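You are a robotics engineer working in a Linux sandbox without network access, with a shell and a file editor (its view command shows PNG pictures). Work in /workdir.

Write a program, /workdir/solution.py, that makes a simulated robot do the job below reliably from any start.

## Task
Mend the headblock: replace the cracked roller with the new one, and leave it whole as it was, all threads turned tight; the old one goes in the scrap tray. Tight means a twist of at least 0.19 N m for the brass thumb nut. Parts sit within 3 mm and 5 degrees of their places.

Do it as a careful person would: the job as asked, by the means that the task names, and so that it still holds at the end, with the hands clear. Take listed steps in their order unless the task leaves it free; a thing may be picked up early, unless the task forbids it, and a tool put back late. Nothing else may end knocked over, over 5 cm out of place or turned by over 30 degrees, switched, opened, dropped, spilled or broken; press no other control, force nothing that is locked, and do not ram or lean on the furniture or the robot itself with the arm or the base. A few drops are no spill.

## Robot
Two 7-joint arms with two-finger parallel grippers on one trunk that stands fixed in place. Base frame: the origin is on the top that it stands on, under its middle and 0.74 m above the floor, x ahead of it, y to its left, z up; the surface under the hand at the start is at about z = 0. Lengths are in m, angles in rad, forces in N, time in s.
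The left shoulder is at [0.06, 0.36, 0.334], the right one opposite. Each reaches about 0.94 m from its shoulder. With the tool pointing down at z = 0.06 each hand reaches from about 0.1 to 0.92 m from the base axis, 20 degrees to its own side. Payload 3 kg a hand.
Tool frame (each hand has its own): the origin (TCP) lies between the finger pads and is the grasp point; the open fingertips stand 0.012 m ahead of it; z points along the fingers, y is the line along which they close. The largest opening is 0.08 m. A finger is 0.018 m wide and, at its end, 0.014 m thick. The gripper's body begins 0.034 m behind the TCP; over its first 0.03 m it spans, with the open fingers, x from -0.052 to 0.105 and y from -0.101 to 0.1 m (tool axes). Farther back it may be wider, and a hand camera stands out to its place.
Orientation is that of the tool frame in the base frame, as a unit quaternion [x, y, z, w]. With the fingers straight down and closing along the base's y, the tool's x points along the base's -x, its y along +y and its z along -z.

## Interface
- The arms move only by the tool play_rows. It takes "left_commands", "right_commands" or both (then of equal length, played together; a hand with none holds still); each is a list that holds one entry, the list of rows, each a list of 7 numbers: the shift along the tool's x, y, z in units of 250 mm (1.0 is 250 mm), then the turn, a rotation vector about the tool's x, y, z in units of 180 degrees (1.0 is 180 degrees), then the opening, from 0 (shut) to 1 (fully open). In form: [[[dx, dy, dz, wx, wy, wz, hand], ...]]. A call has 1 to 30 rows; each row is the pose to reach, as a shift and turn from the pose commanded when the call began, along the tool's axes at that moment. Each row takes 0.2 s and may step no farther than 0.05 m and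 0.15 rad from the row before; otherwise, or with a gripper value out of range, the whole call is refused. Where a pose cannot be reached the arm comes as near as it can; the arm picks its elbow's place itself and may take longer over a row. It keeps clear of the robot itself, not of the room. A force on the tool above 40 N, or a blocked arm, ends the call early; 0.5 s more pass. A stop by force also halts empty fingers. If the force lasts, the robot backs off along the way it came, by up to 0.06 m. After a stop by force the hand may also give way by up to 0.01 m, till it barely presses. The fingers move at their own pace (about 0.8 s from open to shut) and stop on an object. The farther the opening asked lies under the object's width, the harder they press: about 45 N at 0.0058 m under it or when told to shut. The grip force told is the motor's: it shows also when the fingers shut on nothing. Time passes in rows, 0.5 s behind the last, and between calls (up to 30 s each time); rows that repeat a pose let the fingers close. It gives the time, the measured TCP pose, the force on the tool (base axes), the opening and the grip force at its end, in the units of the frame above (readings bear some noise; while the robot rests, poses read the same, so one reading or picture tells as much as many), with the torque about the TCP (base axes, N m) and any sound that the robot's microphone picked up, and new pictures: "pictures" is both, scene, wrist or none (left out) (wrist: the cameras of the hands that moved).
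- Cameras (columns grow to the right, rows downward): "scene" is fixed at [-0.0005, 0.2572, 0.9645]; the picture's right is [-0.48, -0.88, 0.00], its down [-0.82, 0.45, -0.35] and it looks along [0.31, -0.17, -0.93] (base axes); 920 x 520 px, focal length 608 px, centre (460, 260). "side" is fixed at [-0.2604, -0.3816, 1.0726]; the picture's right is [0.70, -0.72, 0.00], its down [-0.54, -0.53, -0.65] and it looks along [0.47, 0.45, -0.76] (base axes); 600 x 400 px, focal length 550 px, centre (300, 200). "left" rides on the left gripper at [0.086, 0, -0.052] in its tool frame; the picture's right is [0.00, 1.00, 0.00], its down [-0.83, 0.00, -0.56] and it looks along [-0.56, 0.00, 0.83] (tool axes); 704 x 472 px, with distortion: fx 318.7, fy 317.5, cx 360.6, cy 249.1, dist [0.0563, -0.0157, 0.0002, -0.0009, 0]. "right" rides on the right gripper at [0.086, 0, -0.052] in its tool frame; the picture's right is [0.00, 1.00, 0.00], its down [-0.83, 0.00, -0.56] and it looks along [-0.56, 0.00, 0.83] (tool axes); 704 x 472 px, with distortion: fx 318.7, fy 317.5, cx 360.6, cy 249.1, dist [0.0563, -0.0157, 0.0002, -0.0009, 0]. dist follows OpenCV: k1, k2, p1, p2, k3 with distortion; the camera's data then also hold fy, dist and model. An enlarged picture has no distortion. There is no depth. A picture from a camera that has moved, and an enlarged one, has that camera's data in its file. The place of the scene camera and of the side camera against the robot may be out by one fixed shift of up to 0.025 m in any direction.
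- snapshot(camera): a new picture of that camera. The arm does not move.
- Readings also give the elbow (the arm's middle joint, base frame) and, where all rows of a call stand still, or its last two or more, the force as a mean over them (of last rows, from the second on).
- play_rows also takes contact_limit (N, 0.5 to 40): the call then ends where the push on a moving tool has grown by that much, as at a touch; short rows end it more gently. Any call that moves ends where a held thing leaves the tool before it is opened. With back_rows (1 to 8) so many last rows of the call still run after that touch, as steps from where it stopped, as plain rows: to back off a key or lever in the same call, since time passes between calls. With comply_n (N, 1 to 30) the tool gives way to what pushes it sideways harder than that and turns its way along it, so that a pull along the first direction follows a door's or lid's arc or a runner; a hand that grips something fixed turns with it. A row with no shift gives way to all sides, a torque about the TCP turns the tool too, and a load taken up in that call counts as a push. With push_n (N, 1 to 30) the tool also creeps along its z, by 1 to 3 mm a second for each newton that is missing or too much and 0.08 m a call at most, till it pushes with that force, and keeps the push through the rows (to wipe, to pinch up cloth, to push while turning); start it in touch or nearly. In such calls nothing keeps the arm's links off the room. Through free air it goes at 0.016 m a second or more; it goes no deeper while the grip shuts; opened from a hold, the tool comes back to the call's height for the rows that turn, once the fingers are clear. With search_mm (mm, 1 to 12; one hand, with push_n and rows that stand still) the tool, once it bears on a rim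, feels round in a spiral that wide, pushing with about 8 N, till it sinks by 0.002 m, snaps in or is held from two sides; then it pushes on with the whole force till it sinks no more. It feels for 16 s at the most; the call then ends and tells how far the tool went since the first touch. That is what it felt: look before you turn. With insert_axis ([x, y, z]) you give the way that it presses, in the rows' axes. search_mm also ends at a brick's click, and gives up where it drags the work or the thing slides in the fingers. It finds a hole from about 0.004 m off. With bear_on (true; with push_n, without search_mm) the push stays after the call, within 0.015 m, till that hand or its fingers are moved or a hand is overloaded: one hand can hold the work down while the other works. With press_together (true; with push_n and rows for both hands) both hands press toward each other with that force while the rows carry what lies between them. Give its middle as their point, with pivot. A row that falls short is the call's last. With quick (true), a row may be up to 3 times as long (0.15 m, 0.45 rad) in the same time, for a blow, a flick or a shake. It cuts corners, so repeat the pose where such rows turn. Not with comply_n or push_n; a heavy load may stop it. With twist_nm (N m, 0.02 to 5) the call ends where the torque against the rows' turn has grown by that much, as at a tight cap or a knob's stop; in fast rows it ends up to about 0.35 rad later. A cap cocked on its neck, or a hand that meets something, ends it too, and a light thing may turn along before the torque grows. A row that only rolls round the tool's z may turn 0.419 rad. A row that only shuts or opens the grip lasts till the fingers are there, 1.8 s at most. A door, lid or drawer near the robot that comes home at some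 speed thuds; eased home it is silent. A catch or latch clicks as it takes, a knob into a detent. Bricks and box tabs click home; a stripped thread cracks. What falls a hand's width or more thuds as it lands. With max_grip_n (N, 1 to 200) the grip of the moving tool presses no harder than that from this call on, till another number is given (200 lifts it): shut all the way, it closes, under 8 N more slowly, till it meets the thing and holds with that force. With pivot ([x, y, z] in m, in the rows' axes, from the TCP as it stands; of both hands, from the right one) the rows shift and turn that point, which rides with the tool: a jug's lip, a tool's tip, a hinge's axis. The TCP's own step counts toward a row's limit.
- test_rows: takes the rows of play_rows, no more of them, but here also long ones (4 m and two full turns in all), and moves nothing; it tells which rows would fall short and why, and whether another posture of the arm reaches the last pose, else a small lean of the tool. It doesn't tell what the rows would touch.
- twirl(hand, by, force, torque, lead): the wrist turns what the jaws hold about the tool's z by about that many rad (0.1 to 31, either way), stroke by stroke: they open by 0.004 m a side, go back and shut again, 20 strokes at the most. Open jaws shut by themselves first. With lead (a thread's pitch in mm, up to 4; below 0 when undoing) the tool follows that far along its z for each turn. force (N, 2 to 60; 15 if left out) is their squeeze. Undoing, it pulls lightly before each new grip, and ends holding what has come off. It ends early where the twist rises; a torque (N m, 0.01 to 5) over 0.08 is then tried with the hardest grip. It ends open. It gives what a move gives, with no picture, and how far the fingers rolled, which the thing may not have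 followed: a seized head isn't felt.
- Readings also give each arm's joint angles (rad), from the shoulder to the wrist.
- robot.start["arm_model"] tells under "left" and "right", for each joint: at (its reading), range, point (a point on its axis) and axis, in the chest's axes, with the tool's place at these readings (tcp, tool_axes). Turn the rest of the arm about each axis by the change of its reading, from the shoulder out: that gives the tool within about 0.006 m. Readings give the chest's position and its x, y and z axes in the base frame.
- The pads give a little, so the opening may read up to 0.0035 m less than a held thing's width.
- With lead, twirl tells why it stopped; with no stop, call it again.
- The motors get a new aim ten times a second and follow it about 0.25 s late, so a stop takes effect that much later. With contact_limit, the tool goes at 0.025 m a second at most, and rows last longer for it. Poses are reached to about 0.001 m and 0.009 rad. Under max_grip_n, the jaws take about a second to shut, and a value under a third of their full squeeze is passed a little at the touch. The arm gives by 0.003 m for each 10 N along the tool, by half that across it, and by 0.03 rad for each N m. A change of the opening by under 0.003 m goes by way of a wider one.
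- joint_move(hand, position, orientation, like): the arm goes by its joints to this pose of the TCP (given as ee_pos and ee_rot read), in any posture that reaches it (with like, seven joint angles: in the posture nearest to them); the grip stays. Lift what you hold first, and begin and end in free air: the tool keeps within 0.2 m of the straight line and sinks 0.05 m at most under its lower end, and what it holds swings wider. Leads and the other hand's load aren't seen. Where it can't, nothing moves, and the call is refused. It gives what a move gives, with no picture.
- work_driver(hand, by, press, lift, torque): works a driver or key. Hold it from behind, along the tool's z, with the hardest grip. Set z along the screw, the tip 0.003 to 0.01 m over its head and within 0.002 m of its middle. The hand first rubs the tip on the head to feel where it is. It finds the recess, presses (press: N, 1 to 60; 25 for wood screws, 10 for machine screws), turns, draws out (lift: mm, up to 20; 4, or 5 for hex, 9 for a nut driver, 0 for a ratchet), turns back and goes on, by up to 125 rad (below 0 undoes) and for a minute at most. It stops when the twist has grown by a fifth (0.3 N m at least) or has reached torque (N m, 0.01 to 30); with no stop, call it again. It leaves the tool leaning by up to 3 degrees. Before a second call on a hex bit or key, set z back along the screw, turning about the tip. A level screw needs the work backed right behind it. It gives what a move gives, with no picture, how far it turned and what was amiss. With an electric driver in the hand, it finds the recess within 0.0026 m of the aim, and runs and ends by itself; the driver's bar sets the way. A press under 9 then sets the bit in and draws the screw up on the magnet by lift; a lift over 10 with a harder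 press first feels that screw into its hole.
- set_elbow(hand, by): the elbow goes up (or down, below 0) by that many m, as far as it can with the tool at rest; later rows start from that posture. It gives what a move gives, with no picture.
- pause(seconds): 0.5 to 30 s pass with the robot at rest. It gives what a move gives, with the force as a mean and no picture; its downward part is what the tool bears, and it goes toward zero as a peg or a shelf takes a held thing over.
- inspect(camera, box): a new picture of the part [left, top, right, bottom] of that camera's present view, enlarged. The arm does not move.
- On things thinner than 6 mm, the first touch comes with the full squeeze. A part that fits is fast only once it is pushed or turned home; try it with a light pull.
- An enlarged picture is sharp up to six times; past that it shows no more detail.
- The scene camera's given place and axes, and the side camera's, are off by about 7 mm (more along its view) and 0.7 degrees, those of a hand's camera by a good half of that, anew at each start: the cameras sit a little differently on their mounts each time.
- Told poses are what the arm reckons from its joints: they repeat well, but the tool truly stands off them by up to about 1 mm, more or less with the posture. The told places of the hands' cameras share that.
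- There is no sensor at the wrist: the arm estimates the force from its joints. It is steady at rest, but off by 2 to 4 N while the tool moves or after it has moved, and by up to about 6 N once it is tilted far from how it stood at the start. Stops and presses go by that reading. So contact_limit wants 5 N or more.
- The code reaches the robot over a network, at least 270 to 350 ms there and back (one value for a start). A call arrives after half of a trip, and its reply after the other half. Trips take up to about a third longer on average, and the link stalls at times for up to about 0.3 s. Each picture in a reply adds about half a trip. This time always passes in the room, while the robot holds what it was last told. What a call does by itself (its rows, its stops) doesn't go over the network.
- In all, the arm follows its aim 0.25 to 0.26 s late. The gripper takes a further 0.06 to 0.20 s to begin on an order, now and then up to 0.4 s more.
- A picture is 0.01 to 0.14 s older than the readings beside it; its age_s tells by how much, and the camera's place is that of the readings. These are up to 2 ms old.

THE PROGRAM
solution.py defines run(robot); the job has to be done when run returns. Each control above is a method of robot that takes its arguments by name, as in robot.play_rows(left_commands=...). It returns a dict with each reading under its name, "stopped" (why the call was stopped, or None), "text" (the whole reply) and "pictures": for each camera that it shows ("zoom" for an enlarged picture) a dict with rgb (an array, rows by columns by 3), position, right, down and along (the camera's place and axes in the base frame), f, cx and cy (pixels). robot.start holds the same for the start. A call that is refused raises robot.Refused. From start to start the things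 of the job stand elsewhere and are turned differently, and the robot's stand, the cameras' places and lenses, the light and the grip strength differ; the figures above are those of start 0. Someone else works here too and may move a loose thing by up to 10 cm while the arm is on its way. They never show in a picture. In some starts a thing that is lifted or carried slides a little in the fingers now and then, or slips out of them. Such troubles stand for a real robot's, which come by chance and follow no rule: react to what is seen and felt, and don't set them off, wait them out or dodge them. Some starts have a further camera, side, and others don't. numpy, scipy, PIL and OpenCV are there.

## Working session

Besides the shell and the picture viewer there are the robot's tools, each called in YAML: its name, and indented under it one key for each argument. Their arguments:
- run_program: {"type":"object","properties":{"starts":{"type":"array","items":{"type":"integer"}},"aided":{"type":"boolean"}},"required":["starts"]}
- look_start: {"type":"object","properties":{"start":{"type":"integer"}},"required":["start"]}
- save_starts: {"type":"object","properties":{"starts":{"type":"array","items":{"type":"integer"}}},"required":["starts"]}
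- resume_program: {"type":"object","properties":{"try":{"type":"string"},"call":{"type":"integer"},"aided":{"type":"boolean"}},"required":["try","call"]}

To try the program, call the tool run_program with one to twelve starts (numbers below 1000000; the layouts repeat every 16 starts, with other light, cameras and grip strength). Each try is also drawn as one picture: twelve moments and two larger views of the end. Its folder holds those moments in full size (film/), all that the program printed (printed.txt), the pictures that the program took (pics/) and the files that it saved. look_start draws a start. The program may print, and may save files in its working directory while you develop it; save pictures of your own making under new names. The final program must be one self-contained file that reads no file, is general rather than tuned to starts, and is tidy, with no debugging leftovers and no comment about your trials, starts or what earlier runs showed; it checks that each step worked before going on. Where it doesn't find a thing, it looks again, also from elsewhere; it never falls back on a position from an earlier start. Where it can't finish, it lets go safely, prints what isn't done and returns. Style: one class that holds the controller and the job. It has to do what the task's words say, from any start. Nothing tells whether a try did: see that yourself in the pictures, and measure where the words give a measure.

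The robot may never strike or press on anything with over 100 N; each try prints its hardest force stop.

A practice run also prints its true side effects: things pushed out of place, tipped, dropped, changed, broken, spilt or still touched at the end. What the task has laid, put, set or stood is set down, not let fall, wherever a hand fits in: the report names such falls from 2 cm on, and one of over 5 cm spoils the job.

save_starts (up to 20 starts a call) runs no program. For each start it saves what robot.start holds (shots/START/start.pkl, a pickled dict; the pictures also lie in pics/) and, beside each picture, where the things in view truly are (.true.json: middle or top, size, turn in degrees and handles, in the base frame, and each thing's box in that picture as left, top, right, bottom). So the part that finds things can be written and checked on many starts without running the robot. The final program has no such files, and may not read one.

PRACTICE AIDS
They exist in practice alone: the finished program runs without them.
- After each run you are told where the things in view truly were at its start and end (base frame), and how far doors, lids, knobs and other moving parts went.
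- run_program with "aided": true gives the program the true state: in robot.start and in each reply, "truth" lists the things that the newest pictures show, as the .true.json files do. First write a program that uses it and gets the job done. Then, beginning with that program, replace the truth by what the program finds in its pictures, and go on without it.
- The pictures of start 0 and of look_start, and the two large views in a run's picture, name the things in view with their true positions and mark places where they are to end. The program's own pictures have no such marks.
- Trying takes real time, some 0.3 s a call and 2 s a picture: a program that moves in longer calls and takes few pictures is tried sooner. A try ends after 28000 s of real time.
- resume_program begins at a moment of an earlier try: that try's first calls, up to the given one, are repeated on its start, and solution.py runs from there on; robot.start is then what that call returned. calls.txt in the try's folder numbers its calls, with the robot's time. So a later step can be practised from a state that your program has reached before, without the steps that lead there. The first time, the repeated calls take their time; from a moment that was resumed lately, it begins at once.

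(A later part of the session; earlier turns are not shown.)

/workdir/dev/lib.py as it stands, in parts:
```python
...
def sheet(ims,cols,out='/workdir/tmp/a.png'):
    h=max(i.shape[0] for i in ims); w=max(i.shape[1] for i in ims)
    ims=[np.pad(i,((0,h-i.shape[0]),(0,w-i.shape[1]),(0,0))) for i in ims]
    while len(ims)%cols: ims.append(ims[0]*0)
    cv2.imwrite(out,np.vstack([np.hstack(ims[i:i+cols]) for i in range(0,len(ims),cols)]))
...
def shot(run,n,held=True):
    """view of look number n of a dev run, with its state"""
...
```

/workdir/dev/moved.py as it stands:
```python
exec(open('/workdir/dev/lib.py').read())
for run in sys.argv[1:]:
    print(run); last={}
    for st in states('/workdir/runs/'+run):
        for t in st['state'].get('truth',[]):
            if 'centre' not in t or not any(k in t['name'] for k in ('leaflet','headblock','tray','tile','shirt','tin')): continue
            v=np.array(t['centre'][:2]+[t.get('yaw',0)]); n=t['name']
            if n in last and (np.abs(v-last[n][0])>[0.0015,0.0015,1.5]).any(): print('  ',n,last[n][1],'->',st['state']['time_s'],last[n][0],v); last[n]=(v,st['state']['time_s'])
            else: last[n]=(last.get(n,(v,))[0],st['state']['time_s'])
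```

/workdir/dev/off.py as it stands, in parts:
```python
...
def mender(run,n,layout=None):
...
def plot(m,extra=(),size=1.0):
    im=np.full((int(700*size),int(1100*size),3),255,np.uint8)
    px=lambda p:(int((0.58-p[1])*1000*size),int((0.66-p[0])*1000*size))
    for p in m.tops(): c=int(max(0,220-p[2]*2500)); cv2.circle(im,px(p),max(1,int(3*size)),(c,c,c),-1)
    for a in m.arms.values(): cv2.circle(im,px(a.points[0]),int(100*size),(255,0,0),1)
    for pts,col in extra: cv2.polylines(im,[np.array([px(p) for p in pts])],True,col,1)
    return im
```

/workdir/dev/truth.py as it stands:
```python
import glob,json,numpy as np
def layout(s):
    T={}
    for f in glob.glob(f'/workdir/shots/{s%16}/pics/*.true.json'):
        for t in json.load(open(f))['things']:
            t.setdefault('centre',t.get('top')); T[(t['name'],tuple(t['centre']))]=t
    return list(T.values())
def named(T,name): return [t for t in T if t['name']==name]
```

View /workdir/tmp/a.png

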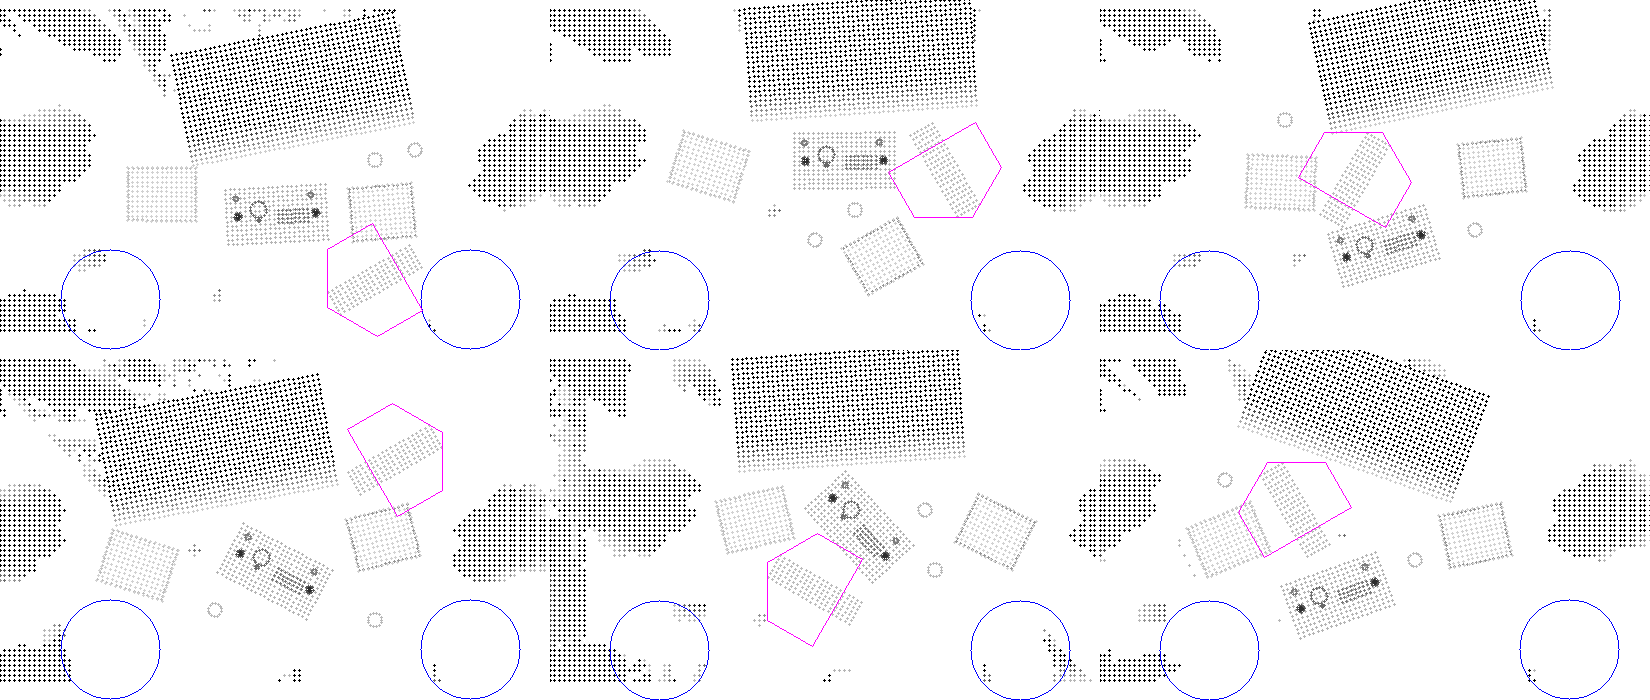

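run_program:
  starts: [104,107,108,110,111,102,103,101]
  aided: true

```text
start 104: the program ran to its end; ended at 753 s after 298 calls; force stops 0; side effects: none; picture: runs/024_start104/film.png
truly, at the start (base frame, m): headblock middle [0.211, 0.114, 0.035], turned -103.0 degrees; new roller middle [0.362, 0.259, 0.01], turned 106.0 degrees; head cover middle [0.211, 0.114, 0.053], turned -103.0 degrees; brass thumb nut middle [0.229, 0.19, 0.065], turned -103.0 degrees; brass thumb nut middle [0.193, 0.038, 0.065], turned -103.0 degrees; cracked roller middle [0.191, 0.082, 0.034], turned -103.0 degrees; scrap tray top [0.29, -0.085, 0.004], turned -99.0 degrees; headblock leaflet middle [0.557, 0.076, 0.133], turned -100.0 degrees; green spares tray middle [0.264, 0.372, 0.006], turned -89.0 degrees; green tour shirt middle [0.343, 0.591, 0.032], its own corners (two of the hem, then the upper outer ends) [[0.264, 0.587, 0.001], [0.336, 0.595, 0.001], [0.392, 0.493, 0.001], [0.288, 0.668, 0.001]], the middle of its top edge [0.427, 0.569, 0.005], 20% lying open; green tile block middle [0.56, 0.46, 0.048], turned 89.0 degrees; scrap tray middle [0.29, -0.085, 0.014], turned -99.0 degrees; fourth a synthesiser key middle [0.228, 0.781, 0.123], turned to -0.0 degrees (shut 0.0, open 4.0); fourth b synthesiser key middle [0.253, 0.789, 0.124], turned to -0.0 degrees (shut 0.0, open 4.0); fifth c synthesiser key middle [0.275, 0.795, 0.124], turned to -0.0 degrees (shut 0.0, open 4.0); fourth g synthesiser key middle [0.204, 0.781, 0.123], turned to -0.0 degrees (shut 0.0, open 4.0)
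truly, at the end (base frame, m): headblock middle [0.211, 0.114, 0.035], turned -104.0 degrees; new roller middle [0.191, 0.082, 0.034], turned -145.0 degrees; head cover middle [0.212, 0.114, 0.052], turned -103.0 degrees; brass thumb nut middle [0.229, 0.19, 0.065], turned -153.0 degrees; brass thumb nut middle [0.193, 0.038, 0.065], turned 147.0 degrees; cracked roller middle [0.291, -0.082, 0.014], turned 155.0 degrees; scrap tray top [0.29, -0.085, 0.004], turned -99.0 degrees; scrap tray middle [0.29, -0.085, 0.014], turned -99.0 degrees; headblock leaflet middle [0.557, 0.076, 0.133], turned -100.0 degrees; red tour shirt middle [0.337, -0.369, 0.032], its own corners (two of the hem, then the upper outer ends) [[0.416, -0.365, 0.001], [0.344, -0.373, 0.001], [0.288, -0.271, 0.001], [0.392, -0.446, 0.001]], the middle of its top edge [0.253, -0.347, 0.005], 20% lying open; green tile block middle [0.56, 0.46, 0.048], turned 89.0 degrees; step four key middle [0.569, 0.789, 0.123], slid to -0.0 (shut 0.0, open 0.003); red pedal lead middle [0.305, -0.491, -0.009]; step five key middle [0.611, 0.789, 0.123], slid to -0.0 (shut 0.0, open 0.003)
truly, parts that move: fourth a synthesiser key turns from 0 (shut) to 4 (open) degrees: -0 at the start, -0 to -0 on the way, -0 at the end; fourth b synthesiser key turns from 0 (shut) to 4 (open) degrees: -0 at the start, -0 to -0 on the way, -0 at the end; fifth c synthesiser key turns from 0 (shut) to 4 (open) degrees: -0 at the start, -0 to -0 on the way, -0 at the end; fourth g synthesiser key turns from 0 (shut) to 4 (open) degrees: -0 at the start, -0 to -0 on the way, -0 at the end; step four key slides from 0 (shut) to 3 (open) mm: -0 at the start, -0 to -0 on the way, -0 at the end; step five key slides from 0 (shut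) to 3 (open) mm: -0 at the start, -0 to -0 on the way, -0 at the end; step one key slides from 0 (shut) to 3 (open) mm: -0 at the start, -0 to -0 on the way, -0 at the end; step two key slides from 0 (shut) to 3 (open) mm: -0 at the start, -0 to -0 on the way, -0 at the end
The headblock is mended.

start 107: the program ran to its end; ended at 895 s after 385 calls; force stops 0; side effects: none; picture: runs/024_start107/film.png
truly, at the start (base frame, m): headblock middle [0.258, 0.101, 0.035], turned -130.0 degrees; new roller middle [0.235, 0.309, 0.014], turned -112.0 degrees; head cover middle [0.258, 0.101, 0.053], turned -130.0 degrees; brass thumb nut middle [0.308, 0.16, 0.065], turned -130.0 degrees; brass thumb nut middle [0.208, 0.041, 0.065], turned -130.0 degrees; scrap tray top [0.254, -0.142, 0.004], turned -103.0 degrees; green tile block middle [0.56, 0.41, 0.048], turned 89.0 degrees; headblock leaflet middle [0.556, 0.144, 0.133], turned -76.0 degrees; green tour shirt middle [0.343, 0.541, 0.032], its own corners (two of the hem, then the upper outer ends) [[0.264, 0.537, 0.001], [0.336, 0.545, 0.001], [0.392, 0.443, 0.001], [0.288, 0.618, 0.001]], the middle of its top edge [0.427, 0.519, 0.005], 20% lying open; step six key middle [0.653, 0.739, 0.123], slid to -0.0 (shut 0.0, open 0.003); green spares tray middle [0.266, 0.322, 0.006], turned -90.0 degrees; step seven key middle [0.695, 0.739, 0.123], slid to -0.0 (shut 0.0, open 0.003); step eight key middle [0.737, 0.739, 0.123], slid to -0.0 (shut 0.0, open 0.003); drum machine middle [0.59, 0.797, 0.108], turned 0.0 degrees; scrap tray middle [0.254, -0.142, 0.014], turned -103.0 degrees
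truly, at the end (base frame, m): headblock middle [0.259, 0.103, 0.035], turned -131.0 degrees; new roller middle [0.226, 0.083, 0.034], turned 173.0 degrees; head cover middle [0.259, 0.103, 0.052], turned -130.0 degrees; brass thumb nut middle [0.31, 0.162, 0.065], turned 143.0 degrees; brass thumb nut middle [0.208, 0.043, 0.065], turned 78.0 degrees; cracked roller middle [0.27, -0.145, 0.014], turned 84.0 degrees; scrap tray top [0.254, -0.142, 0.004], turned -103.0 degrees; scrap tray middle [0.254, -0.142, 0.014], turned -103.0 degrees; red tour shirt middle [0.337, -0.419, 0.032], its own corners (two of the hem, then the upper outer ends) [[0.416, -0.415, 0.001], [0.344, -0.423, 0.001], [0.288, -0.321, 0.001], [0.392, -0.496, 0.001]], the middle of its top edge [0.253, -0.397, 0.005], 20% lying open; step six key middle [0.653, 0.739, 0.123], slid to -0.0 (shut 0.0, open 0.003); step seven key middle [0.695, 0.739, 0.123], slid to -0.0 (shut 0.0, open 0.003); headblock leaflet middle [0.556, 0.144, 0.133], turned -76.0 degrees
truly, parts that move: step six key slides from 0 (shut) to 3 (open) mm: -0 at the start, -0 to -0 on the way, -0 at the end; step seven key slides from 0 (shut) to 3 (open) mm: -0 at the start, -0 to -0 on the way, -0 at the end; step eight key slides from 0 (shut) to 3 (open) mm: -0 at the start, -0 to -0 on the way, -0 at the end
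put the cracked roller in the scrap tray: the scrap tray is not to be seen.
put the cracked roller in the scrap tray: the scrap tray is not to be seen.
The headblock is mended.

start 108: the program ran to its end; ended at 805 s after 322 calls; force stops 2, the hardest at 40 N; side effects: none; picture: runs/024_start108/film.png
truly, at the start (base frame, m): headblock middle [0.25, 0.123, 0.035], turned -80.0 degrees; new roller middle [0.367, 0.246, 0.01], turned -110.0 degrees; head cover middle [0.25, 0.123, 0.053], turned -80.0 degrees; brass thumb nut middle [0.237, 0.2, 0.065], turned -80.0 degrees; brass thumb nut middle [0.263, 0.046, 0.065], turned -80.0 degrees; cracked roller middle [0.244, 0.085, 0.034], turned -80.0 degrees; scrap tray top [0.282, -0.089, 0.004], turned -108.0 degrees; headblock leaflet middle [0.542, 0.154, 0.133], turned -88.0 degrees; green tile block middle [0.56, 0.46, 0.048], turned 89.0 degrees; green tour shirt middle [0.343, 0.591, 0.032], its own corners (two of the hem, then the upper outer ends) [[0.264, 0.587, 0.001], [0.336, 0.595, 0.001], [0.392, 0.493, 0.001], [0.288, 0.668, 0.001]], the middle of its top edge [0.427, 0.569, 0.005], 20% lying open; green spares tray middle [0.272, 0.324, 0.006], turned -90.0 degrees; scrap tray middle [0.282, -0.089, 0.014], turned -108.0 degrees; step one key middle [0.443, 0.789, 0.123], slid to -0.0 (shut 0.0, open 0.003); step two key middle [0.485, 0.789, 0.123], slid to -0.0 (shut 0.0, open 0.003); step three key middle [0.527, 0.789, 0.123], slid to -0.0 (shut 0.0, open 0.003)
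truly, at the end (base frame, m): headblock middle [0.25, 0.124, 0.035], turned -80.0 degrees; new roller middle [0.244, 0.087, 0.034], turned -113.0 degrees; head cover middle [0.251, 0.124, 0.052], turned -80.0 degrees; brass thumb nut middle [0.237, 0.201, 0.065], turned 136.0 degrees; brass thumb nut middle [0.263, 0.047, 0.065], turned 143.0 degrees; cracked roller middle [0.284, -0.088, 0.014], turned -85.0 degrees; scrap tray top [0.282, -0.089, 0.004], turned -108.0 degrees; scrap tray middle [0.282, -0.089, 0.014], turned -108.0 degrees; red tour shirt middle [0.337, -0.369, 0.032], its own corners (two of the hem, then the upper outer ends) [[0.416, -0.365, 0.001], [0.344, -0.373, 0.001], [0.288, -0.271, 0.001], [0.392, -0.446, 0.001]], the middle of its top edge [0.253, -0.347, 0.005], 20% lying open; headblock leaflet middle [0.584, 0.169, 0.133], turned -87.0 degrees; green tile block middle [0.56, 0.46, 0.048], turned 89.0 degrees; red pedal lead middle [0.305, -0.491, -0.009]; green spares tray middle [0.272, 0.324, 0.006], turned -90.0 degrees; step four key middle [0.569, 0.789, 0.123], slid to -0.0 (shut 0.0, open 0.003)
truly, parts that move: step one key slides from 0 (shut) to 3 (open) mm: -0 at the start, -0 to -0 on the way, -0 at the end; step two key slides from 0 (shut) to 3 (open) mm: -0 at the start, -0 to -0 on the way, -0 at the end; step three key slides from 0 (shut) to 3 (open) mm: -0 at the start, -0 to -0 on the way, -0 at the end; step four key slides from 0 (shut) to 3 (open) mm: -0 at the start, -0 to -0 on the way, -0 at the end
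take off the cover: the arm met something.
The headblock is mended.

start 110: the program ran to its end; ended at 769 s after 300 calls; force stops 0; side effects: none; picture: runs/024_start110/film.png
truly, at the start (base frame, m): headblock middle [0.267, 0.136, 0.035], turned -106.0 degrees; new roller middle [0.295, 0.352, 0.014], turned -165.0 degrees; head cover middle [0.267, 0.136, 0.053], turned -106.0 degrees; brass thumb nut middle [0.288, 0.211, 0.065], turned -106.0 degrees; brass thumb nut middle [0.245, 0.061, 0.065], turned -106.0 degrees; cracked roller middle [0.245, 0.105, 0.034], turned -106.0 degrees; scrap tray top [0.291, -0.128, 0.004], turned -57.0 degrees; green tour shirt middle [0.343, 0.591, 0.032], its own corners (two of the hem, then the upper outer ends) [[0.264, 0.587, 0.001], [0.336, 0.595, 0.001], [0.392, 0.493, 0.001], [0.288, 0.668, 0.001]], the middle of its top edge [0.427, 0.569, 0.005], 20% lying open; green tile block middle [0.56, 0.46, 0.048], turned 89.0 degrees; headblock leaflet middle [0.532, 0.141, 0.133], turned -99.0 degrees; step one key middle [0.443, 0.789, 0.123], slid to -0.0 (shut 0.0, open 0.003); step two key middle [0.485, 0.789, 0.123], slid to -0.0 (shut 0.0, open 0.003); step three key middle [0.527, 0.789, 0.123], slid to -0.0 (shut 0.0, open 0.003); green spares tray middle [0.319, 0.383, 0.006], turned -96.0 degrees; step four key middle [0.569, 0.789, 0.123], slid to -0.0 (shut 0.0, open 0.003); step five key middle [0.611, 0.789, 0.123], slid to -0.0 (shut 0.0, open 0.003)
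truly, at the end (base frame, m): headblock middle [0.266, 0.137, 0.035], turned -105.0 degrees; new roller middle [0.245, 0.106, 0.034], turned -170.0 degrees; head cover middle [0.266, 0.137, 0.052], turned -106.0 degrees; brass thumb nut middle [0.286, 0.213, 0.065], turned -149.0 degrees; brass thumb nut middle [0.245, 0.062, 0.065], turned -79.0 degrees; cracked roller middle [0.292, -0.126, 0.014], turned -55.0 degrees; scrap tray top [0.292, -0.128, 0.004], turned -58.0 degrees; scrap tray middle [0.292, -0.128, 0.014], turned -58.0 degrees; red tour shirt middle [0.337, -0.369, 0.032], its own corners (two of the hem, then the upper outer ends) [[0.416, -0.365, 0.001], [0.344, -0.373, 0.001], [0.288, -0.271, 0.001], [0.392, -0.446, 0.001]], the middle of its top edge [0.253, -0.347, 0.005], 20% lying open; headblock leaflet middle [0.532, 0.141, 0.133], turned -99.0 degrees; red pedal lead middle [0.305, -0.491, -0.009]; yellow pedal lead middle [0.305, -0.507, -0.009]; green pedal lead middle [0.305, -0.523, -0.009]; green tile block middle [0.56, 0.46, 0.048], turned 89.0 degrees; step four key middle [0.569, 0.789, 0.123], slid to -0.0 (shut 0.0, open 0.003)
truly, parts that move: step one key slides from 0 (shut) to 3 (open) mm: -0 at the start, -0 to -0 on the way, -0 at the end; step two key slides from 0 (shut) to 3 (open) mm: -0 at the start, -0 to -0 on the way, -0 at the end; step three key slides from 0 (shut) to 3 (open) mm: -0 at the start, -0 to -0 on the way, -0 at the end; step four key slides from 0 (shut) to 3 (open) mm: -0 at the start, -0 to -0 on the way, -0 at the end; step five key slides from 0 (shut) to 3 (open) mm: -0 at the start, -0 to -0 on the way, -0 at the end
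The headblock is mended.

start 111: the program ran to its end; ended at 816 s after 327 calls; force stops 0; side effects: none; picture: runs/024_start111/film.png
truly, at the start (base frame, m): headblock middle [0.213, 0.116, 0.035], turned -76.0 degrees; new roller middle [0.332, 0.354, 0.01], turned 139.0 degrees; head cover middle [0.213, 0.116, 0.053], turned -76.0 degrees; brass thumb nut middle [0.194, 0.192, 0.065], turned -76.0 degrees; brass thumb nut middle [0.231, 0.04, 0.065], turned -76.0 degrees; cracked roller middle [0.209, 0.078, 0.034], turned -76.0 degrees; scrap tray top [0.274, -0.143, 0.004], turned -77.0 degrees; headblock leaflet middle [0.498, 0.123, 0.133], turned -98.0 degrees; green tile block middle [0.51, 0.46, 0.048], turned 89.0 degrees; green tour shirt middle [0.293, 0.591, 0.032], its own corners (two of the hem, then the upper outer ends) [[0.214, 0.587, 0.001], [0.286, 0.595, 0.001], [0.342, 0.493, 0.001], [0.238, 0.668, 0.001]], the middle of its top edge [0.377, 0.569, 0.005], 20% lying open; step two key middle [0.435, 0.789, 0.123], slid to -0.0 (shut 0.0, open 0.003); step three key middle [0.477, 0.789, 0.123], slid to -0.0 (shut 0.0, open 0.003); step one key middle [0.393, 0.789, 0.123], slid to -0.0 (shut 0.0, open 0.003); step four key middle [0.519, 0.789, 0.123], slid to -0.0 (shut 0.0, open 0.003); step five key middle [0.561, 0.789, 0.123], slid to -0.0 (shut 0.0, open 0.003); step six key middle [0.603, 0.789, 0.123], slid to -0.0 (shut 0.0, open 0.003)
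truly, at the end (base frame, m): headblock middle [0.213, 0.114, 0.035], turned -76.0 degrees; new roller middle [0.21, 0.076, 0.034], turned 84.0 degrees; head cover middle [0.212, 0.114, 0.052], turned -76.0 degrees; brass thumb nut middle [0.194, 0.19, 0.065], turned -101.0 degrees; brass thumb nut middle [0.231, 0.038, 0.065], turned 107.0 degrees; cracked roller middle [0.285, -0.143, 0.014], turned 107.0 degrees; scrap tray top [0.274, -0.143, 0.004], turned -77.0 degrees; scrap tray middle [0.274, -0.143, 0.014], turned -77.0 degrees; red tour shirt middle [0.287, -0.369, 0.032], its own corners (two of the hem, then the upper outer ends) [[0.366, -0.365, 0.001], [0.294, -0.373, 0.001], [0.238, -0.271, 0.001], [0.342, -0.446, 0.001]], the middle of its top edge [0.203, -0.347, 0.005], 20% lying open; headblock leaflet middle [0.498, 0.123, 0.133], turned -98.0 degrees; red pedal lead middle [0.255, -0.491, -0.009]; yellow pedal lead middle [0.255, -0.507, -0.009]; green pedal lead middle [0.255, -0.523, -0.009]; green tile block middle [0.51, 0.46, 0.048], turned 89.0 degrees; step five key middle [0.561, 0.789, 0.123], slid to -0.0 (shut 0.0, open 0.003)
truly, parts that move: step two key slides from 0 (shut) to 3 (open) mm: -0 at the start, -0 to -0 on the way, -0 at the end; step three key slides from 0 (shut) to 3 (open) mm: -0 at the start, -0 to -0 on the way, -0 at the end; step one key slides from 0 (shut) to 3 (open) mm: -0 at the start, -0 to -0 on the way, -0 at the end; step four key slides from 0 (shut) to 3 (open) mm: -0 at the start, -0 to -0 on the way, -0 at the end; step five key slides from 0 (shut) to 3 (open) mm: -0 at the start, -0 to -0 on the way, -0 at the end; step six key slides from 0 (shut) to 3 (open) mm: -0 at the start, -0 to -0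 on the way, -0 at the end
put the cracked roller in the scrap tray: the cracked roller slipped out of the fingers.
The headblock is mended.

start 102: the program ran to its end; ended at 897 s after 385 calls; force stops 2, the hardest at 40 N; side effects: none; picture: runs/024_start102/film.png
truly, at the start (base frame, m): headblock middle [0.165, 0.107, 0.035], turned -70.0 degrees; new roller middle [0.288, 0.086, 0.01], turned 168.0 degrees; head cover middle [0.165, 0.107, 0.053], turned -70.0 degrees; brass thumb nut middle [0.138, 0.18, 0.065], turned -70.0 degrees; brass thumb nut middle [0.191, 0.033, 0.065], turned -70.0 degrees; cracked roller middle [0.166, 0.069, 0.034], turned -70.0 degrees; scrap tray top [0.285, -0.171, 0.004], turned -78.0 degrees; headblock leaflet middle [0.533, 0.051, 0.133], turned -110.0 degrees; green tile block middle [0.56, 0.41, 0.048], turned 89.0 degrees; green tour shirt middle [0.343, 0.541, 0.032], its own corners (two of the hem, then the upper outer ends) [[0.264, 0.537, 0.001], [0.336, 0.545, 0.001], [0.392, 0.443, 0.001], [0.288, 0.618, 0.001]], the middle of its top edge [0.427, 0.519, 0.005], 20% lying open; green spares tray middle [0.277, 0.326, 0.006], turned -67.0 degrees; step two key middle [0.485, 0.739, 0.123], slid to -0.0 (shut 0.0, open 0.003); step one key middle [0.443, 0.739, 0.123], slid to -0.0 (shut 0.0, open 0.003); step three key middle [0.527, 0.739, 0.123], slid to -0.0 (shut 0.0, open 0.003); step four key middle [0.569, 0.739, 0.123], slid to -0.0 (shut 0.0, open 0.003); step five key middle [0.611, 0.739, 0.123], slid to -0.0 (shut 0.0, open 0.003)
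truly, at the end (base frame, m): headblock middle [0.165, 0.096, 0.035], turned -70.0 degrees; new roller middle [0.166, 0.058, 0.034], turned -94.0 degrees; head cover middle [0.165, 0.096, 0.052], turned -70.0 degrees; brass thumb nut middle [0.139, 0.169, 0.065], turned 131.0 degrees; brass thumb nut middle [0.192, 0.023, 0.065], turned 120.0 degrees; cracked roller middle [0.283, -0.171, 0.014], turned 155.0 degrees; scrap tray top [0.285, -0.171, 0.004], turned -78.0 degrees; scrap tray middle [0.285, -0.171, 0.014], turned -78.0 degrees; red tour shirt middle [0.337, -0.419, 0.032], its own corners (two of the hem, then the upper outer ends) [[0.416, -0.415, 0.001], [0.344, -0.423, 0.001], [0.288, -0.321, 0.001], [0.392, -0.496, 0.001]], the middle of its top edge [0.253, -0.397, 0.005], 20% lying open; headblock leaflet middle [0.533, 0.051, 0.133], turned -110.0 degrees; step four key middle [0.569, 0.739, 0.123], slid to -0.0 (shut 0.0, open 0.003); step five key middle [0.611, 0.739, 0.123], slid to -0.0 (shut 0.0, open 0.003); step three key middle [0.527, 0.739, 0.123], slid to -0.0 (shut 0.0, open 0.003); step six key middle [0.653, 0.739, 0.123], slid to -0.0 (shut 0.0, open 0.003); step two key middle [0.485, 0.739, 0.123], slid to -0.0 (shut 0.0, open 0.003); step seven key middle [0.695, 0.739, 0.123], slid to -0.0 (shut 0.0, open 0.003)
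truly, parts that move: step two key slides from 0 (shut) to 3 (open) mm: -0 at the start, -0 to -0 on the way, -0 at the end; step one key slides from 0 (shut) to 3 (open) mm: -0 at the start, -0 to -0 on the way, -0 at the end; step three key slides from 0 (shut) to 3 (open) mm: -0 at the start, -0 to -0 on the way, -0 at the end; step four key slides from 0 (shut) to 3 (open) mm: -0 at the start, -0 to -0 on the way, -0 at the end; step five key slides from 0 (shut) to 3 (open) mm: -0 at the start, -0 to -0 on the way, -0 at the end; step six key slides from 0 (shut) to 3 (open) mm: -0 at the start, -0 to -0 on the way, -0 at the end; step seven key slides from 0 (shut) to 3 (open) mm: -0 at the start, -0 to -0 on the way, -0 at the end; step eight key slides from 0 (shut) to 3 (open) mm: -0 at the start, -0 to -0 on the way, -0 at the end
take off the second nut: the arm met something.
The headblock is mended.

start 103: the program ran to its end; ended at 1101 s after 480 calls; force stops 0; side effects: none; picture: runs/024_start103/film.png
truly, at the start (base frame, m): headblock middle [0.165, 0.152, 0.035], turned -85.0 degrees; new roller middle [0.357, 0.176, 0.01], turned -49.0 degrees; head cover middle [0.165, 0.152, 0.053], turned -85.0 degrees; brass thumb nut middle [0.157, 0.23, 0.065], turned -85.0 degrees; brass thumb nut middle [0.172, 0.074, 0.065], turned -85.0 degrees; cracked roller middle [0.156, 0.115, 0.034], turned -85.0 degrees; scrap tray top [0.32, -0.002, 0.004], turned 0.0 degrees; headblock leaflet middle [0.541, 0.1, 0.133], turned -97.0 degrees; green tour shirt middle [0.343, 0.591, 0.032], its own corners (two of the hem, then the upper outer ends) [[0.264, 0.587, 0.001], [0.336, 0.595, 0.001], [0.392, 0.493, 0.001],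 [0.288, 0.668, 0.001]], the middle of its top edge [0.427, 0.569, 0.005], 20% lying open; step one key middle [0.443, 0.789, 0.123], slid to -0.0 (shut 0.0, open 0.003); step two key middle [0.485, 0.789, 0.123], slid to -0.0 (shut 0.0, open 0.003); fifth c synthesiser key middle [0.275, 0.795, 0.124], turned to -0.0 degrees (shut 0.0, open 4.0); fourth b synthesiser key middle [0.252, 0.789, 0.124], turned to -0.0 degrees (shut 0.0, open 4.0); fourth a synthesiser key middle [0.227, 0.781, 0.123], turned to -0.0 degrees (shut 0.0, open 4.0); step three key middle [0.527, 0.789, 0.123], slid to -0.0 (shut 0.0, open 0.003); fourth g synthesiser key middle [0.204, 0.781, 0.123], turned to -0.0 degrees (shut 0.0, open 4.0)
truly, at the end (base frame, m): headblock middle [0.163, 0.153, 0.035], turned -84.0 degrees; new roller middle [0.155, 0.116, 0.034], turned -86.0 degrees; head cover middle [0.163, 0.154, 0.052], turned -83.0 degrees; brass thumb nut middle [0.154, 0.23, 0.065], turned 146.0 degrees; brass thumb nut middle [0.172, 0.075, 0.065], turned -143.0 degrees; cracked roller middle [0.32, -0.001, 0.014], turned -132.0 degrees; scrap tray top [0.319, -0.002, 0.004], turned 0.0 degrees; scrap tray middle [0.319, -0.002, 0.014], turned 0.0 degrees; headblock leaflet middle [0.541, 0.1, 0.133], turned -97.0 degrees; red tour shirt middle [0.337, -0.369, 0.032], its own corners (two of the hem, then the upper outer ends) [[0.416, -0.365, 0.001], [0.344, -0.373, 0.001], [0.288, -0.271, 0.001], [0.392, -0.446, 0.001]], the middle of its top edge [0.253, -0.347, 0.005], 20% lying open; green spares tray middle [0.318, 0.375, 0.006], turned -88.0 degrees; green tile block middle [0.56, 0.46, 0.048], turned 89.0 degrees; step four key middle [0.569, 0.789, 0.123], slid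 to -0.0 (shut 0.0, open 0.003)
truly, parts that move: step one key slides from 0 (shut) to 3 (open) mm: -0 at the start, -0 to -0 on the way, -0 at the end; step two key slides from 0 (shut) to 3 (open) mm: -0 at the start, -0 to -0 on the way, -0 at the end; fifth c synthesiser key turns from 0 (shut) to 4 (open) degrees: -0 at the start, -0 to -0 on the way, -0 at the end; fourth b synthesiser key turns from 0 (shut) to 4 (open) degrees: -0 at the start, -0 to -0 on the way, -0 at the end; fourth a synthesiser key turns from 0 (shut) to 4 (open) degrees: -0 at the start, -0 to -0 on the way, -0 at the end; step three key slides from 0 (shut) to 3 (open) mm: -0 at the start, -0 to -0 on the way, -0 at the end; fourth g synthesiser key turns from 0 (shut) to 4 (open) degrees: -0 at the start, -0 to -0 on the way, -0 at the end; step four key slides from 0 (shut) to 3 (open) mm: -0 at the start, -0 to -0 on the way, -0 at the end
The headblock is mended.

start 101: the program ran to its end; ended at 787 s after 298 calls; force stops 0; side effects: none; picture: runs/024_start101/film.png
truly, at the start (base frame, m): headblock middle [0.216, 0.125, 0.035], turned -92.0 degrees; new roller middle [0.229, 0.34, 0.014], turned 18.0 degrees; head cover middle [0.216, 0.125, 0.053], turned -92.0 degrees; brass thumb nut middle [0.219, 0.203, 0.065], turned -92.0 degrees; brass thumb nut middle [0.214, 0.047, 0.065], turned -92.0 degrees; cracked roller middle [0.204, 0.089, 0.034], turned -92.0 degrees; scrap tray top [0.229, -0.089, 0.004], turned -65.0 degrees; headblock leaflet middle [0.463, 0.12, 0.133], turned -84.0 degrees; green tile block middle [0.56, 0.46, 0.048], turned 89.0 degrees; green tour shirt middle [0.343, 0.591, 0.032], its own corners (two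 of the hem, then the upper outer ends) [[0.264, 0.587, 0.001], [0.336, 0.595, 0.001], [0.392, 0.493, 0.001], [0.288, 0.668, 0.001]], the middle of its top edge [0.427, 0.569, 0.005], 20% lying open; step one key middle [0.443, 0.789, 0.123], slid to -0.0 (shut 0.0, open 0.003); step two key middle [0.485, 0.789, 0.123], slid to -0.0 (shut 0.0, open 0.003); step three key middle [0.527, 0.789, 0.123], slid to -0.0 (shut 0.0, open 0.003); step four key middle [0.569, 0.789, 0.123], slid to -0.0 (shut 0.0, open 0.003); step five key middle [0.611, 0.789, 0.123], slid to -0.0 (shut 0.0, open 0.003); green spares tray middle [0.265, 0.34, 0.006], turned -90.0 degrees
truly, at the end (base frame, m): headblock middle [0.215, 0.123, 0.035], turned -91.0 degrees; new roller middle [0.203, 0.088, 0.034], turned -18.0 degrees; head cover middle [0.216, 0.124, 0.052], turned -91.0 degrees; brass thumb nut middle [0.217, 0.201, 0.065], turned -123.0 degrees; brass thumb nut middle [0.214, 0.045, 0.065], turned -128.0 degrees; cracked roller middle [0.229, -0.089, 0.014], turned 5.0 degrees; scrap tray top [0.229, -0.088, 0.004], turned -65.0 degrees; scrap tray middle [0.229, -0.088, 0.014], turned -65.0 degrees; headblock leaflet middle [0.463, 0.12, 0.133], turned -84.0 degrees; red tour shirt middle [0.337, -0.369, 0.032], its own corners (two of the hem, then the upper outer ends) [[0.416, -0.365, 0.001], [0.344, -0.373, 0.001], [0.288, -0.271, 0.001], [0.392, -0.446, 0.001]], the middle of its top edge [0.253, -0.347, 0.005], 20% lying open; green tile block middle [0.56, 0.46, 0.048], turned 89.0 degrees; step four key middle [0.569, 0.789, 0.123], slid to -0.0 (shut 0.0, open 0.003)
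truly, parts that move: step one key slides from 0 (shut) to 3 (open) mm: -0 at the start, -0 to -0 on the way, -0 at the end; step two key slides from 0 (shut) to 3 (open) mm: -0 at the start, -0 to -0 on the way, -0 at the end; step three key slides from 0 (shut) to 3 (open) mm: -0 at the start, -0 to -0 on the way, -0 at the end; step four key slides from 0 (shut) to 3 (open) mm: -0 at the start, -0 to -0 on the way, -0 at the end; step five key slides from 0 (shut) to 3 (open) mm: -0 at the start, -0 to -0 on the way, -0 at the end
The headblock is mended.
```

```bash
cd /workdir
for s in 102 108 107 111 103; do echo "== $s"; grep -E "STEP|TROUBLE|HAND|passed its limit|refused" runs/024_start$s/log.txt | sed 's/stopped in row/row/; s/(the readings are from after the stop); the commanded pose is now the measured one//' | cut -c1-210; done; python3 dev/moved.py 024_start10{1,2,3,4,7,8} 024_start11{0,1}
```

```text
== 102
0.0 STEP find the headblock
37.1 STEP take off the first nut
239.6 STEP take off the second nut
281.6 stop row 27 (right hand): the force on the tool passed its limit at 40 N  [0.1914 0.0308 0.0745] [0.1912 0.0315 0.0748] [-0.7  4.5 -3.8]
281.6 TROUBLE the arm met something
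286.4 stop row 1 (right hand): the force on the tool passed its limit at 40 N  [0.1918 0.0272 0.0741] [0.1914 0.0308 0.0745] [-0.1  0.4 -0.1]
287.8 STEP take off the second nut
421.8 STEP take off the cover
446.1 STEP look into the headblock
448.4 STEP put the cracked roller in the scrap tray
486.6 STEP put the new roller on
513.5 STEP put the cover on
541.3 STEP do up the first nut
741.1 STEP do up the second nut
891.8 STEP see that the cracked roller is still in the tray
== 108
0.0 STEP find the headblock
38.4 STEP take off the first nut
176.8 STEP take off the second nut
315.3 STEP take off the cover
332.0 stop row 1 (right hand): the force on the tool passed its limit at 40 N  [0.4209 0.1303 0.049 ] [0.4205 0.1303 0.0302] [ 1.   0.6 -0.9]
332.0 TROUBLE the arm met something
337.5 stop row 1 (right hand): the force on the tool passed its limit at 40 N  [0.4192 0.1318 0.0393] [0.42   0.1305 0.0299] [ 1.3  0.8 -0.6]
342.8 STEP take off the cover
376.6 STEP look into the headblock
384.1 STEP put the cracked roller in the scrap tray
415.5 STEP put the new roller on
442.2 STEP put the cover on
477.5 STEP do up the first nut
642.2 STEP do up the second nut
800.8 STEP see that the cracked roller is still in the tray
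== 107
0.0 STEP find the headblock
42.0 STEP take off the first nut
190.1 STEP take off the second nut
334.9 STEP take off the cover
367.3 STEP look into the headblock
370.0 STEP put the cracked roller in the scrap tray
392.8 TROUBLE the scrap tray is not to be seen
406.5 STEP put the cracked roller in the scrap tray
444.0 TROUBLE the scrap tray is not to be seen
457.5 STEP put the cracked roller in the scrap tray
519.1 STEP put the new roller on
547.0 STEP put the cover on
575.0 STEP do up the first nut
740.1 STEP do up the second nut
890.2 STEP see that the cracked roller is still in the tray
== 111
0.0 STEP find the headblock
38.4 STEP take off the first nut
182.6 STEP take off the second nut
314.9 STEP take off the cover
340.6 STEP look into the headblock
344.9 STEP put the cracked roller in the scrap tray
370.7 TROUBLE the cracked roller slipped out of the fingers
371.7 STEP put the cracked roller in the scrap tray
440.4 STEP put the new roller on
468.3 STEP put the cover on
502.6 STEP do up the first nut
661.8 STEP do up the second nut
811.7 STEP see that the cracked roller is still in the tray
== 103
0.0 STEP find the headblock
39.8 STEP take off the first nut
353.9 STEP take off the second nut
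522.8 STEP take off the cover
549.1 STEP look into the headblock
551.8 STEP put the cracked roller in the scrap tray
583.8 STEP put the new roller on
615.9 STEP put the cover on
646.1 STEP do up the first nut
945.9 STEP do up the second nut
1096.1 STEP see that the cracked roller is still in the tray
024_start101
   headblock 657.3 -> 780.1 [  0.216   0.125 -92.   ] [  0.215   0.123 -91.   ]
024_start102
   headblock 246.0 -> 298.4 [  0.165   0.107 -70.   ] [  0.165   0.098 -70.   ]
   headblock 569.2 -> 739.3 [  0.165   0.098 -70.   ] [  0.165   0.096 -70.   ]
024_start103
   headblock 48.5 -> 340.0 [  0.165   0.152 -85.   ] [  0.163   0.155 -85.   ]
   headblock 359.3 -> 508.6 [  0.163   0.155 -85.   ] [  0.163   0.153 -84.   ]
024_start104
024_start107
   headblock 766.1 -> 888.5 [   0.258    0.101 -130.   ] [   0.259    0.103 -131.   ]
024_start108
   headblock leaflet 170.2 -> 185.9 [  0.542   0.154 -88.   ] [  0.546   0.164 -88.   ]
   headblock leaflet 319.5 -> 330.3 [  0.546   0.164 -88.   ] [  0.563   0.166 -87.   ]
   headblock leaflet 330.3 -> 335.6 [  0.563   0.166 -87.   ] [  0.565   0.166 -87.   ]
   headblock leaflet 335.6 -> 354.3 [  0.565   0.166 -87.   ] [  0.583   0.169 -87.   ]
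024_start110
   headblock 485.7 -> 604.5 [   0.267    0.136 -106.   ] [   0.266    0.138 -105.   ]
024_start111
   headblock 676.5 -> 680.4 [  0.213   0.116 -76.   ] [  0.212   0.114 -76.   ]
```

```bash
cd /workdir && dev/lg 024_start108 0 40 "look|plan" | grep -E "LEAFLET|MOUNT"; dev/lg 024_start108 160 186 "regrip|sight"; echo ...; dev/lg 024_start108 315 380 "regrip" ; cat > /tmp/x.py <<'E'
exec(open('dev/lib.py').read())
ims=[]
for run,ns in (('024_start108',(1,2,3)),('024_start107',(1,2,3))):
    for n in ns:
        v=shot(run,n)
        a=v.rgb[...,::-1].astype(np.uint8)
        b=np.dstack([v.shades['table'],v.shades['cream'],v.shades['red']])*255
        ims+= [cv2.resize(a,None,fx=.55,fy=.55),cv2.resize(b.astype(np.uint8),None,fx=.55,fy=.55)]
sheet(ims,4)
E
python3 /tmp/x.py
```

```text
15.0 sight ['LEAFLET'] | [0.4224 0.0838 0.0001] c0.53 q0.14 t0 | [ 0.418 0.2256 -0. ] c0.34 q0.12 t0 | [ 0.1136 -0.331 0.0002] c0.34 q0.09 t0 | [ 0.1112 -0.3003 -0.0001] c0.34 q0.04 t0
38.4 MOUNT [0.0313 0.1038 0.3991] [ 0.381 -4.57 -10.1455] [0.8767 0.7925 0.7587 0.9036 0.9004 0.9252] [0.8817 0.7803 0.7689 0.9057 0.9151 0.9174] [0.2499 0.1239 0. ]
38.4 sight ['LEAFLET'] | [0.4357 0.0736 0.0003] c0.58 q0.11 t0 | [ 0.4137 0.2211 -0.0001] c0.36 q0.11 t0 | [ 0.114 -0.3399 0.0002] c0.34 q0.12 t0 | [ 0.1075 -0.3189 -0.0003] c0.35 q0.06 t0
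162.4 look 12 [0.2361 0.2 0.0784]
162.4 grip nut q 0.86 [ 0.2209 -0.099 0.5233 -0.0003 -0.4367 -0. ] w 0.0241 true off [-0.8 -0.6 -0.6]
162.4 proud 5.443857856028328 5.8
164.2 look 13 [0.2362 0.1998 0.0825]
164.2 grip nut q 0.92 [ 0.3001 -0.2587 -0.4639 -0.0023 -0.0287 -0.0003] w 0.0241 true off [-0.9 -0.5 0. ]
164.2 away True q 0.85 -> 0.68 [-0.2797 -0.0687 0.1746] [-1.5 -0.9 -1.1]
166.8 plan 65 margin 0.095 room 0.024 [ 0.4199 -0.0308 0.0185] yaw -120
170.2 look 14 [ 0.4203 -0.0301 0.0551]
170.2 grip nut q 0.97 [-0.1029 -0.1031 -0.3677 -0.0042 0.6527 0.0002] w 0.0241 true off [-0.7 -0.3 -0. ]
174.2 stop row 7 contact [ 0.4196 -0.031 0.0144] [ 0.4201 -0.0307 0.0101] [-0.1 -0.4 2. ]
174.2 lower gap 0.3 off [-0.5 -0.3] [-0.1 -0.4 2. ]
176.8 STEP take off the second nut
176.8 plan 15 margin 0.062 room 0.041 [0.2627 0.0468 0.0725] yaw -22
185.9 look 15 [0.2624 0.0475 0.1926]
185.9 block q 0.80 s 312 [ 0.2497 0.1245 -0.0001] [ 0.0727 0.7433 -0.0578] turn 0.03 true off [ -0.3 0.5 -35.1]
...
315.3 STEP take off the cover
315.3 plan 1 margin 0.040 room 0.009 [0.2497 0.1245 0.061 ] yaw -80
317.6 look 20 [0.2505 0.1248 0.1811]
317.6 block q 0.87 s 241 [0.2496 0.1245 0.0002] [-0.1184 0.0372 0.1574] turn 0.10 true off [ -0.4 1.5 -34.8]
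319.5 look 21 [0.2484 0.1247 0.1004]
319.5 fetch cover q 0.95 [0.2496 0.1247 0.0526] [0.0157 0.1805 0.1066] true off [-0.4 0.7 -0.4]
323.0 lower gap 0.1 off [0.7 0.3] [ 0.8 -0.2 -0.7]
324.8 width 0.0496 37.4 [ 0.9 0.4 -1. ]
326.9 plan 72 margin 0.025 room 0.027 [0.42 0.1299 0.0179] yaw -90
330.3 look 22 [0.4205 0.1298 0.054 ]
330.3 grip cover q 0.77 [-0.3742 -0.5109 0.3008 -0.0024 0.1544 -0.0006] w 0.0496 true off [-1. 0.6 0.3]
332.0 stop row 1 : the force on the tool passed its limit at 40 N (the readings are from after the stop) [0.4209 0.1303 0.049 ] [0.4205 0.1303 0.0302] [ 1. 0.6 -0.9]
332.0 TROUBLE the arm met something
334.0 plan 72 margin 0.025 room 0.027 [0.4205 0.1303 0.0182] yaw -90
335.6 look 23 [0.4203 0.1307 0.0543]
335.6 grip cover q 0.75 [-0.2847 0.5103 -0.3064 -0.0183 -0.2817 -0.0879] w 0.0496 true off [ 0.3 0.1 -0.1]
337.5 stop row 1 : the force on the tool passed its limit at 40 N (the readings are from after the stop) [0.4192 0.1318 0.0393] [0.42 0.1305 0.0299] [ 1.3 0.8 -0.6]
339.9 stop row 6 contact [0.4193 0.1325 0.0147] [0.4192 0.1318 0.012 ] [ 1. -1.1 0.6]
339.9 lower gap 2.7 off [0.1 0.7] [ 1. -1.1 0.6]
342.8 STEP take off the cover
354.3 look 24 [0.2801 0.0501 0.36 ]
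358.6 look 25 [ 0.3013 -0.1505 0.4193]
361.8 look 26 [0.2987 0.1197 0.4001]
361.8 sight ['LEAFLET'] | [ 0.5867 0.1449 -0. ] c0.62 q0.65 t0 | [0.4934 0.1242 0.0003] c0.57 q0.27 t0 | [ 0.493 0.1795 -0. ] c0.46 q0.29 t0 | [ 0.562 0.0741 -0. ] c0.40 q0.07 t0
361.8 sight ['SCRAP_TRAY'] | [ 0.284 -0.0873 -0. ] c1.00 q0.86 t0 | [ 0.2942 -0.0799 0.0001] c0.90 q0.45 t0 | [ 0.2794 -0.0788 -0.0001] c0.81 q0.28 t0 | [ 0.3161 -0.3137 -0. ] c0.48 q0.25 t0
361.8 sight ['SPARES_TRAY'] | [0.2736 0.3234 0.0002] c1.00 q0.94 t0 | [ 0.3629 0.5391 -0.0003] c0.44 q0.25 t0 | [ 0.3743 0.5414 -0.0001] c0.43 q0.14 t0 | [ 0.3871 0.5458 -0.0002] c0.38 q0.11
361.8 sight ['BLOCK'] | [ 0.2494 0.1246 -0.0004] c0.74 q0.66 t0 | [ 0.2413 0.1234 -0.0003] c0.71 q0.18 t0 | [0.2592 0.1482 0.0003] c0.60 q0.18 t0 | [0.2575 0.1952 0.0001] c0.60 q0.12 t0
361.8 block q 0.65 s 492 [ 0.2495 0.1246 -0. ] [-0.1284 0.1153 -0.0273] turn -179.98 true off [ -0.5 1.6 -35. ]
361.8 plan 0 margin 0.171 room 0.072 [0.4194 0.132 0.16 ] yaw 90
367.0 look 27 [0.419 0.1335 0.1598]
367.0 plan 0 margin 0.171 room 0.061 [0.4194 0.132 0.16 ] yaw 170
370.9 look 28 [0.4201 0.1318 0.1596]
370.9 plan 0 margin 0.171 room 0.104 [0.4194 0.132 0.16 ] yaw 10
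376.6 look 29 [0.4195 0.1319 0.1604]
376.6 sight ['COVER'] | [0.4195 0.1325 0.0057] c0.98 q0.89 t0 | [0.419 0.1316 0.0141] c0.78 q0.42 t9 | [0.5654 0.0129 0.0247] c0.47 q0.29 t13 | [0.5626 0.0151 0.035 ] c0.43 q0.27 t12 | [0.53
376.6 fallen cover [0.4195 0.1325 0.0057] tilt 0 true off [ 0.5 1.5 -0.3]
376.6 STEP look into the headblock
376.6 plan 0 margin 0.119 room 0.100 [0.2495 0.1246 0.18 ] yaw -0
```

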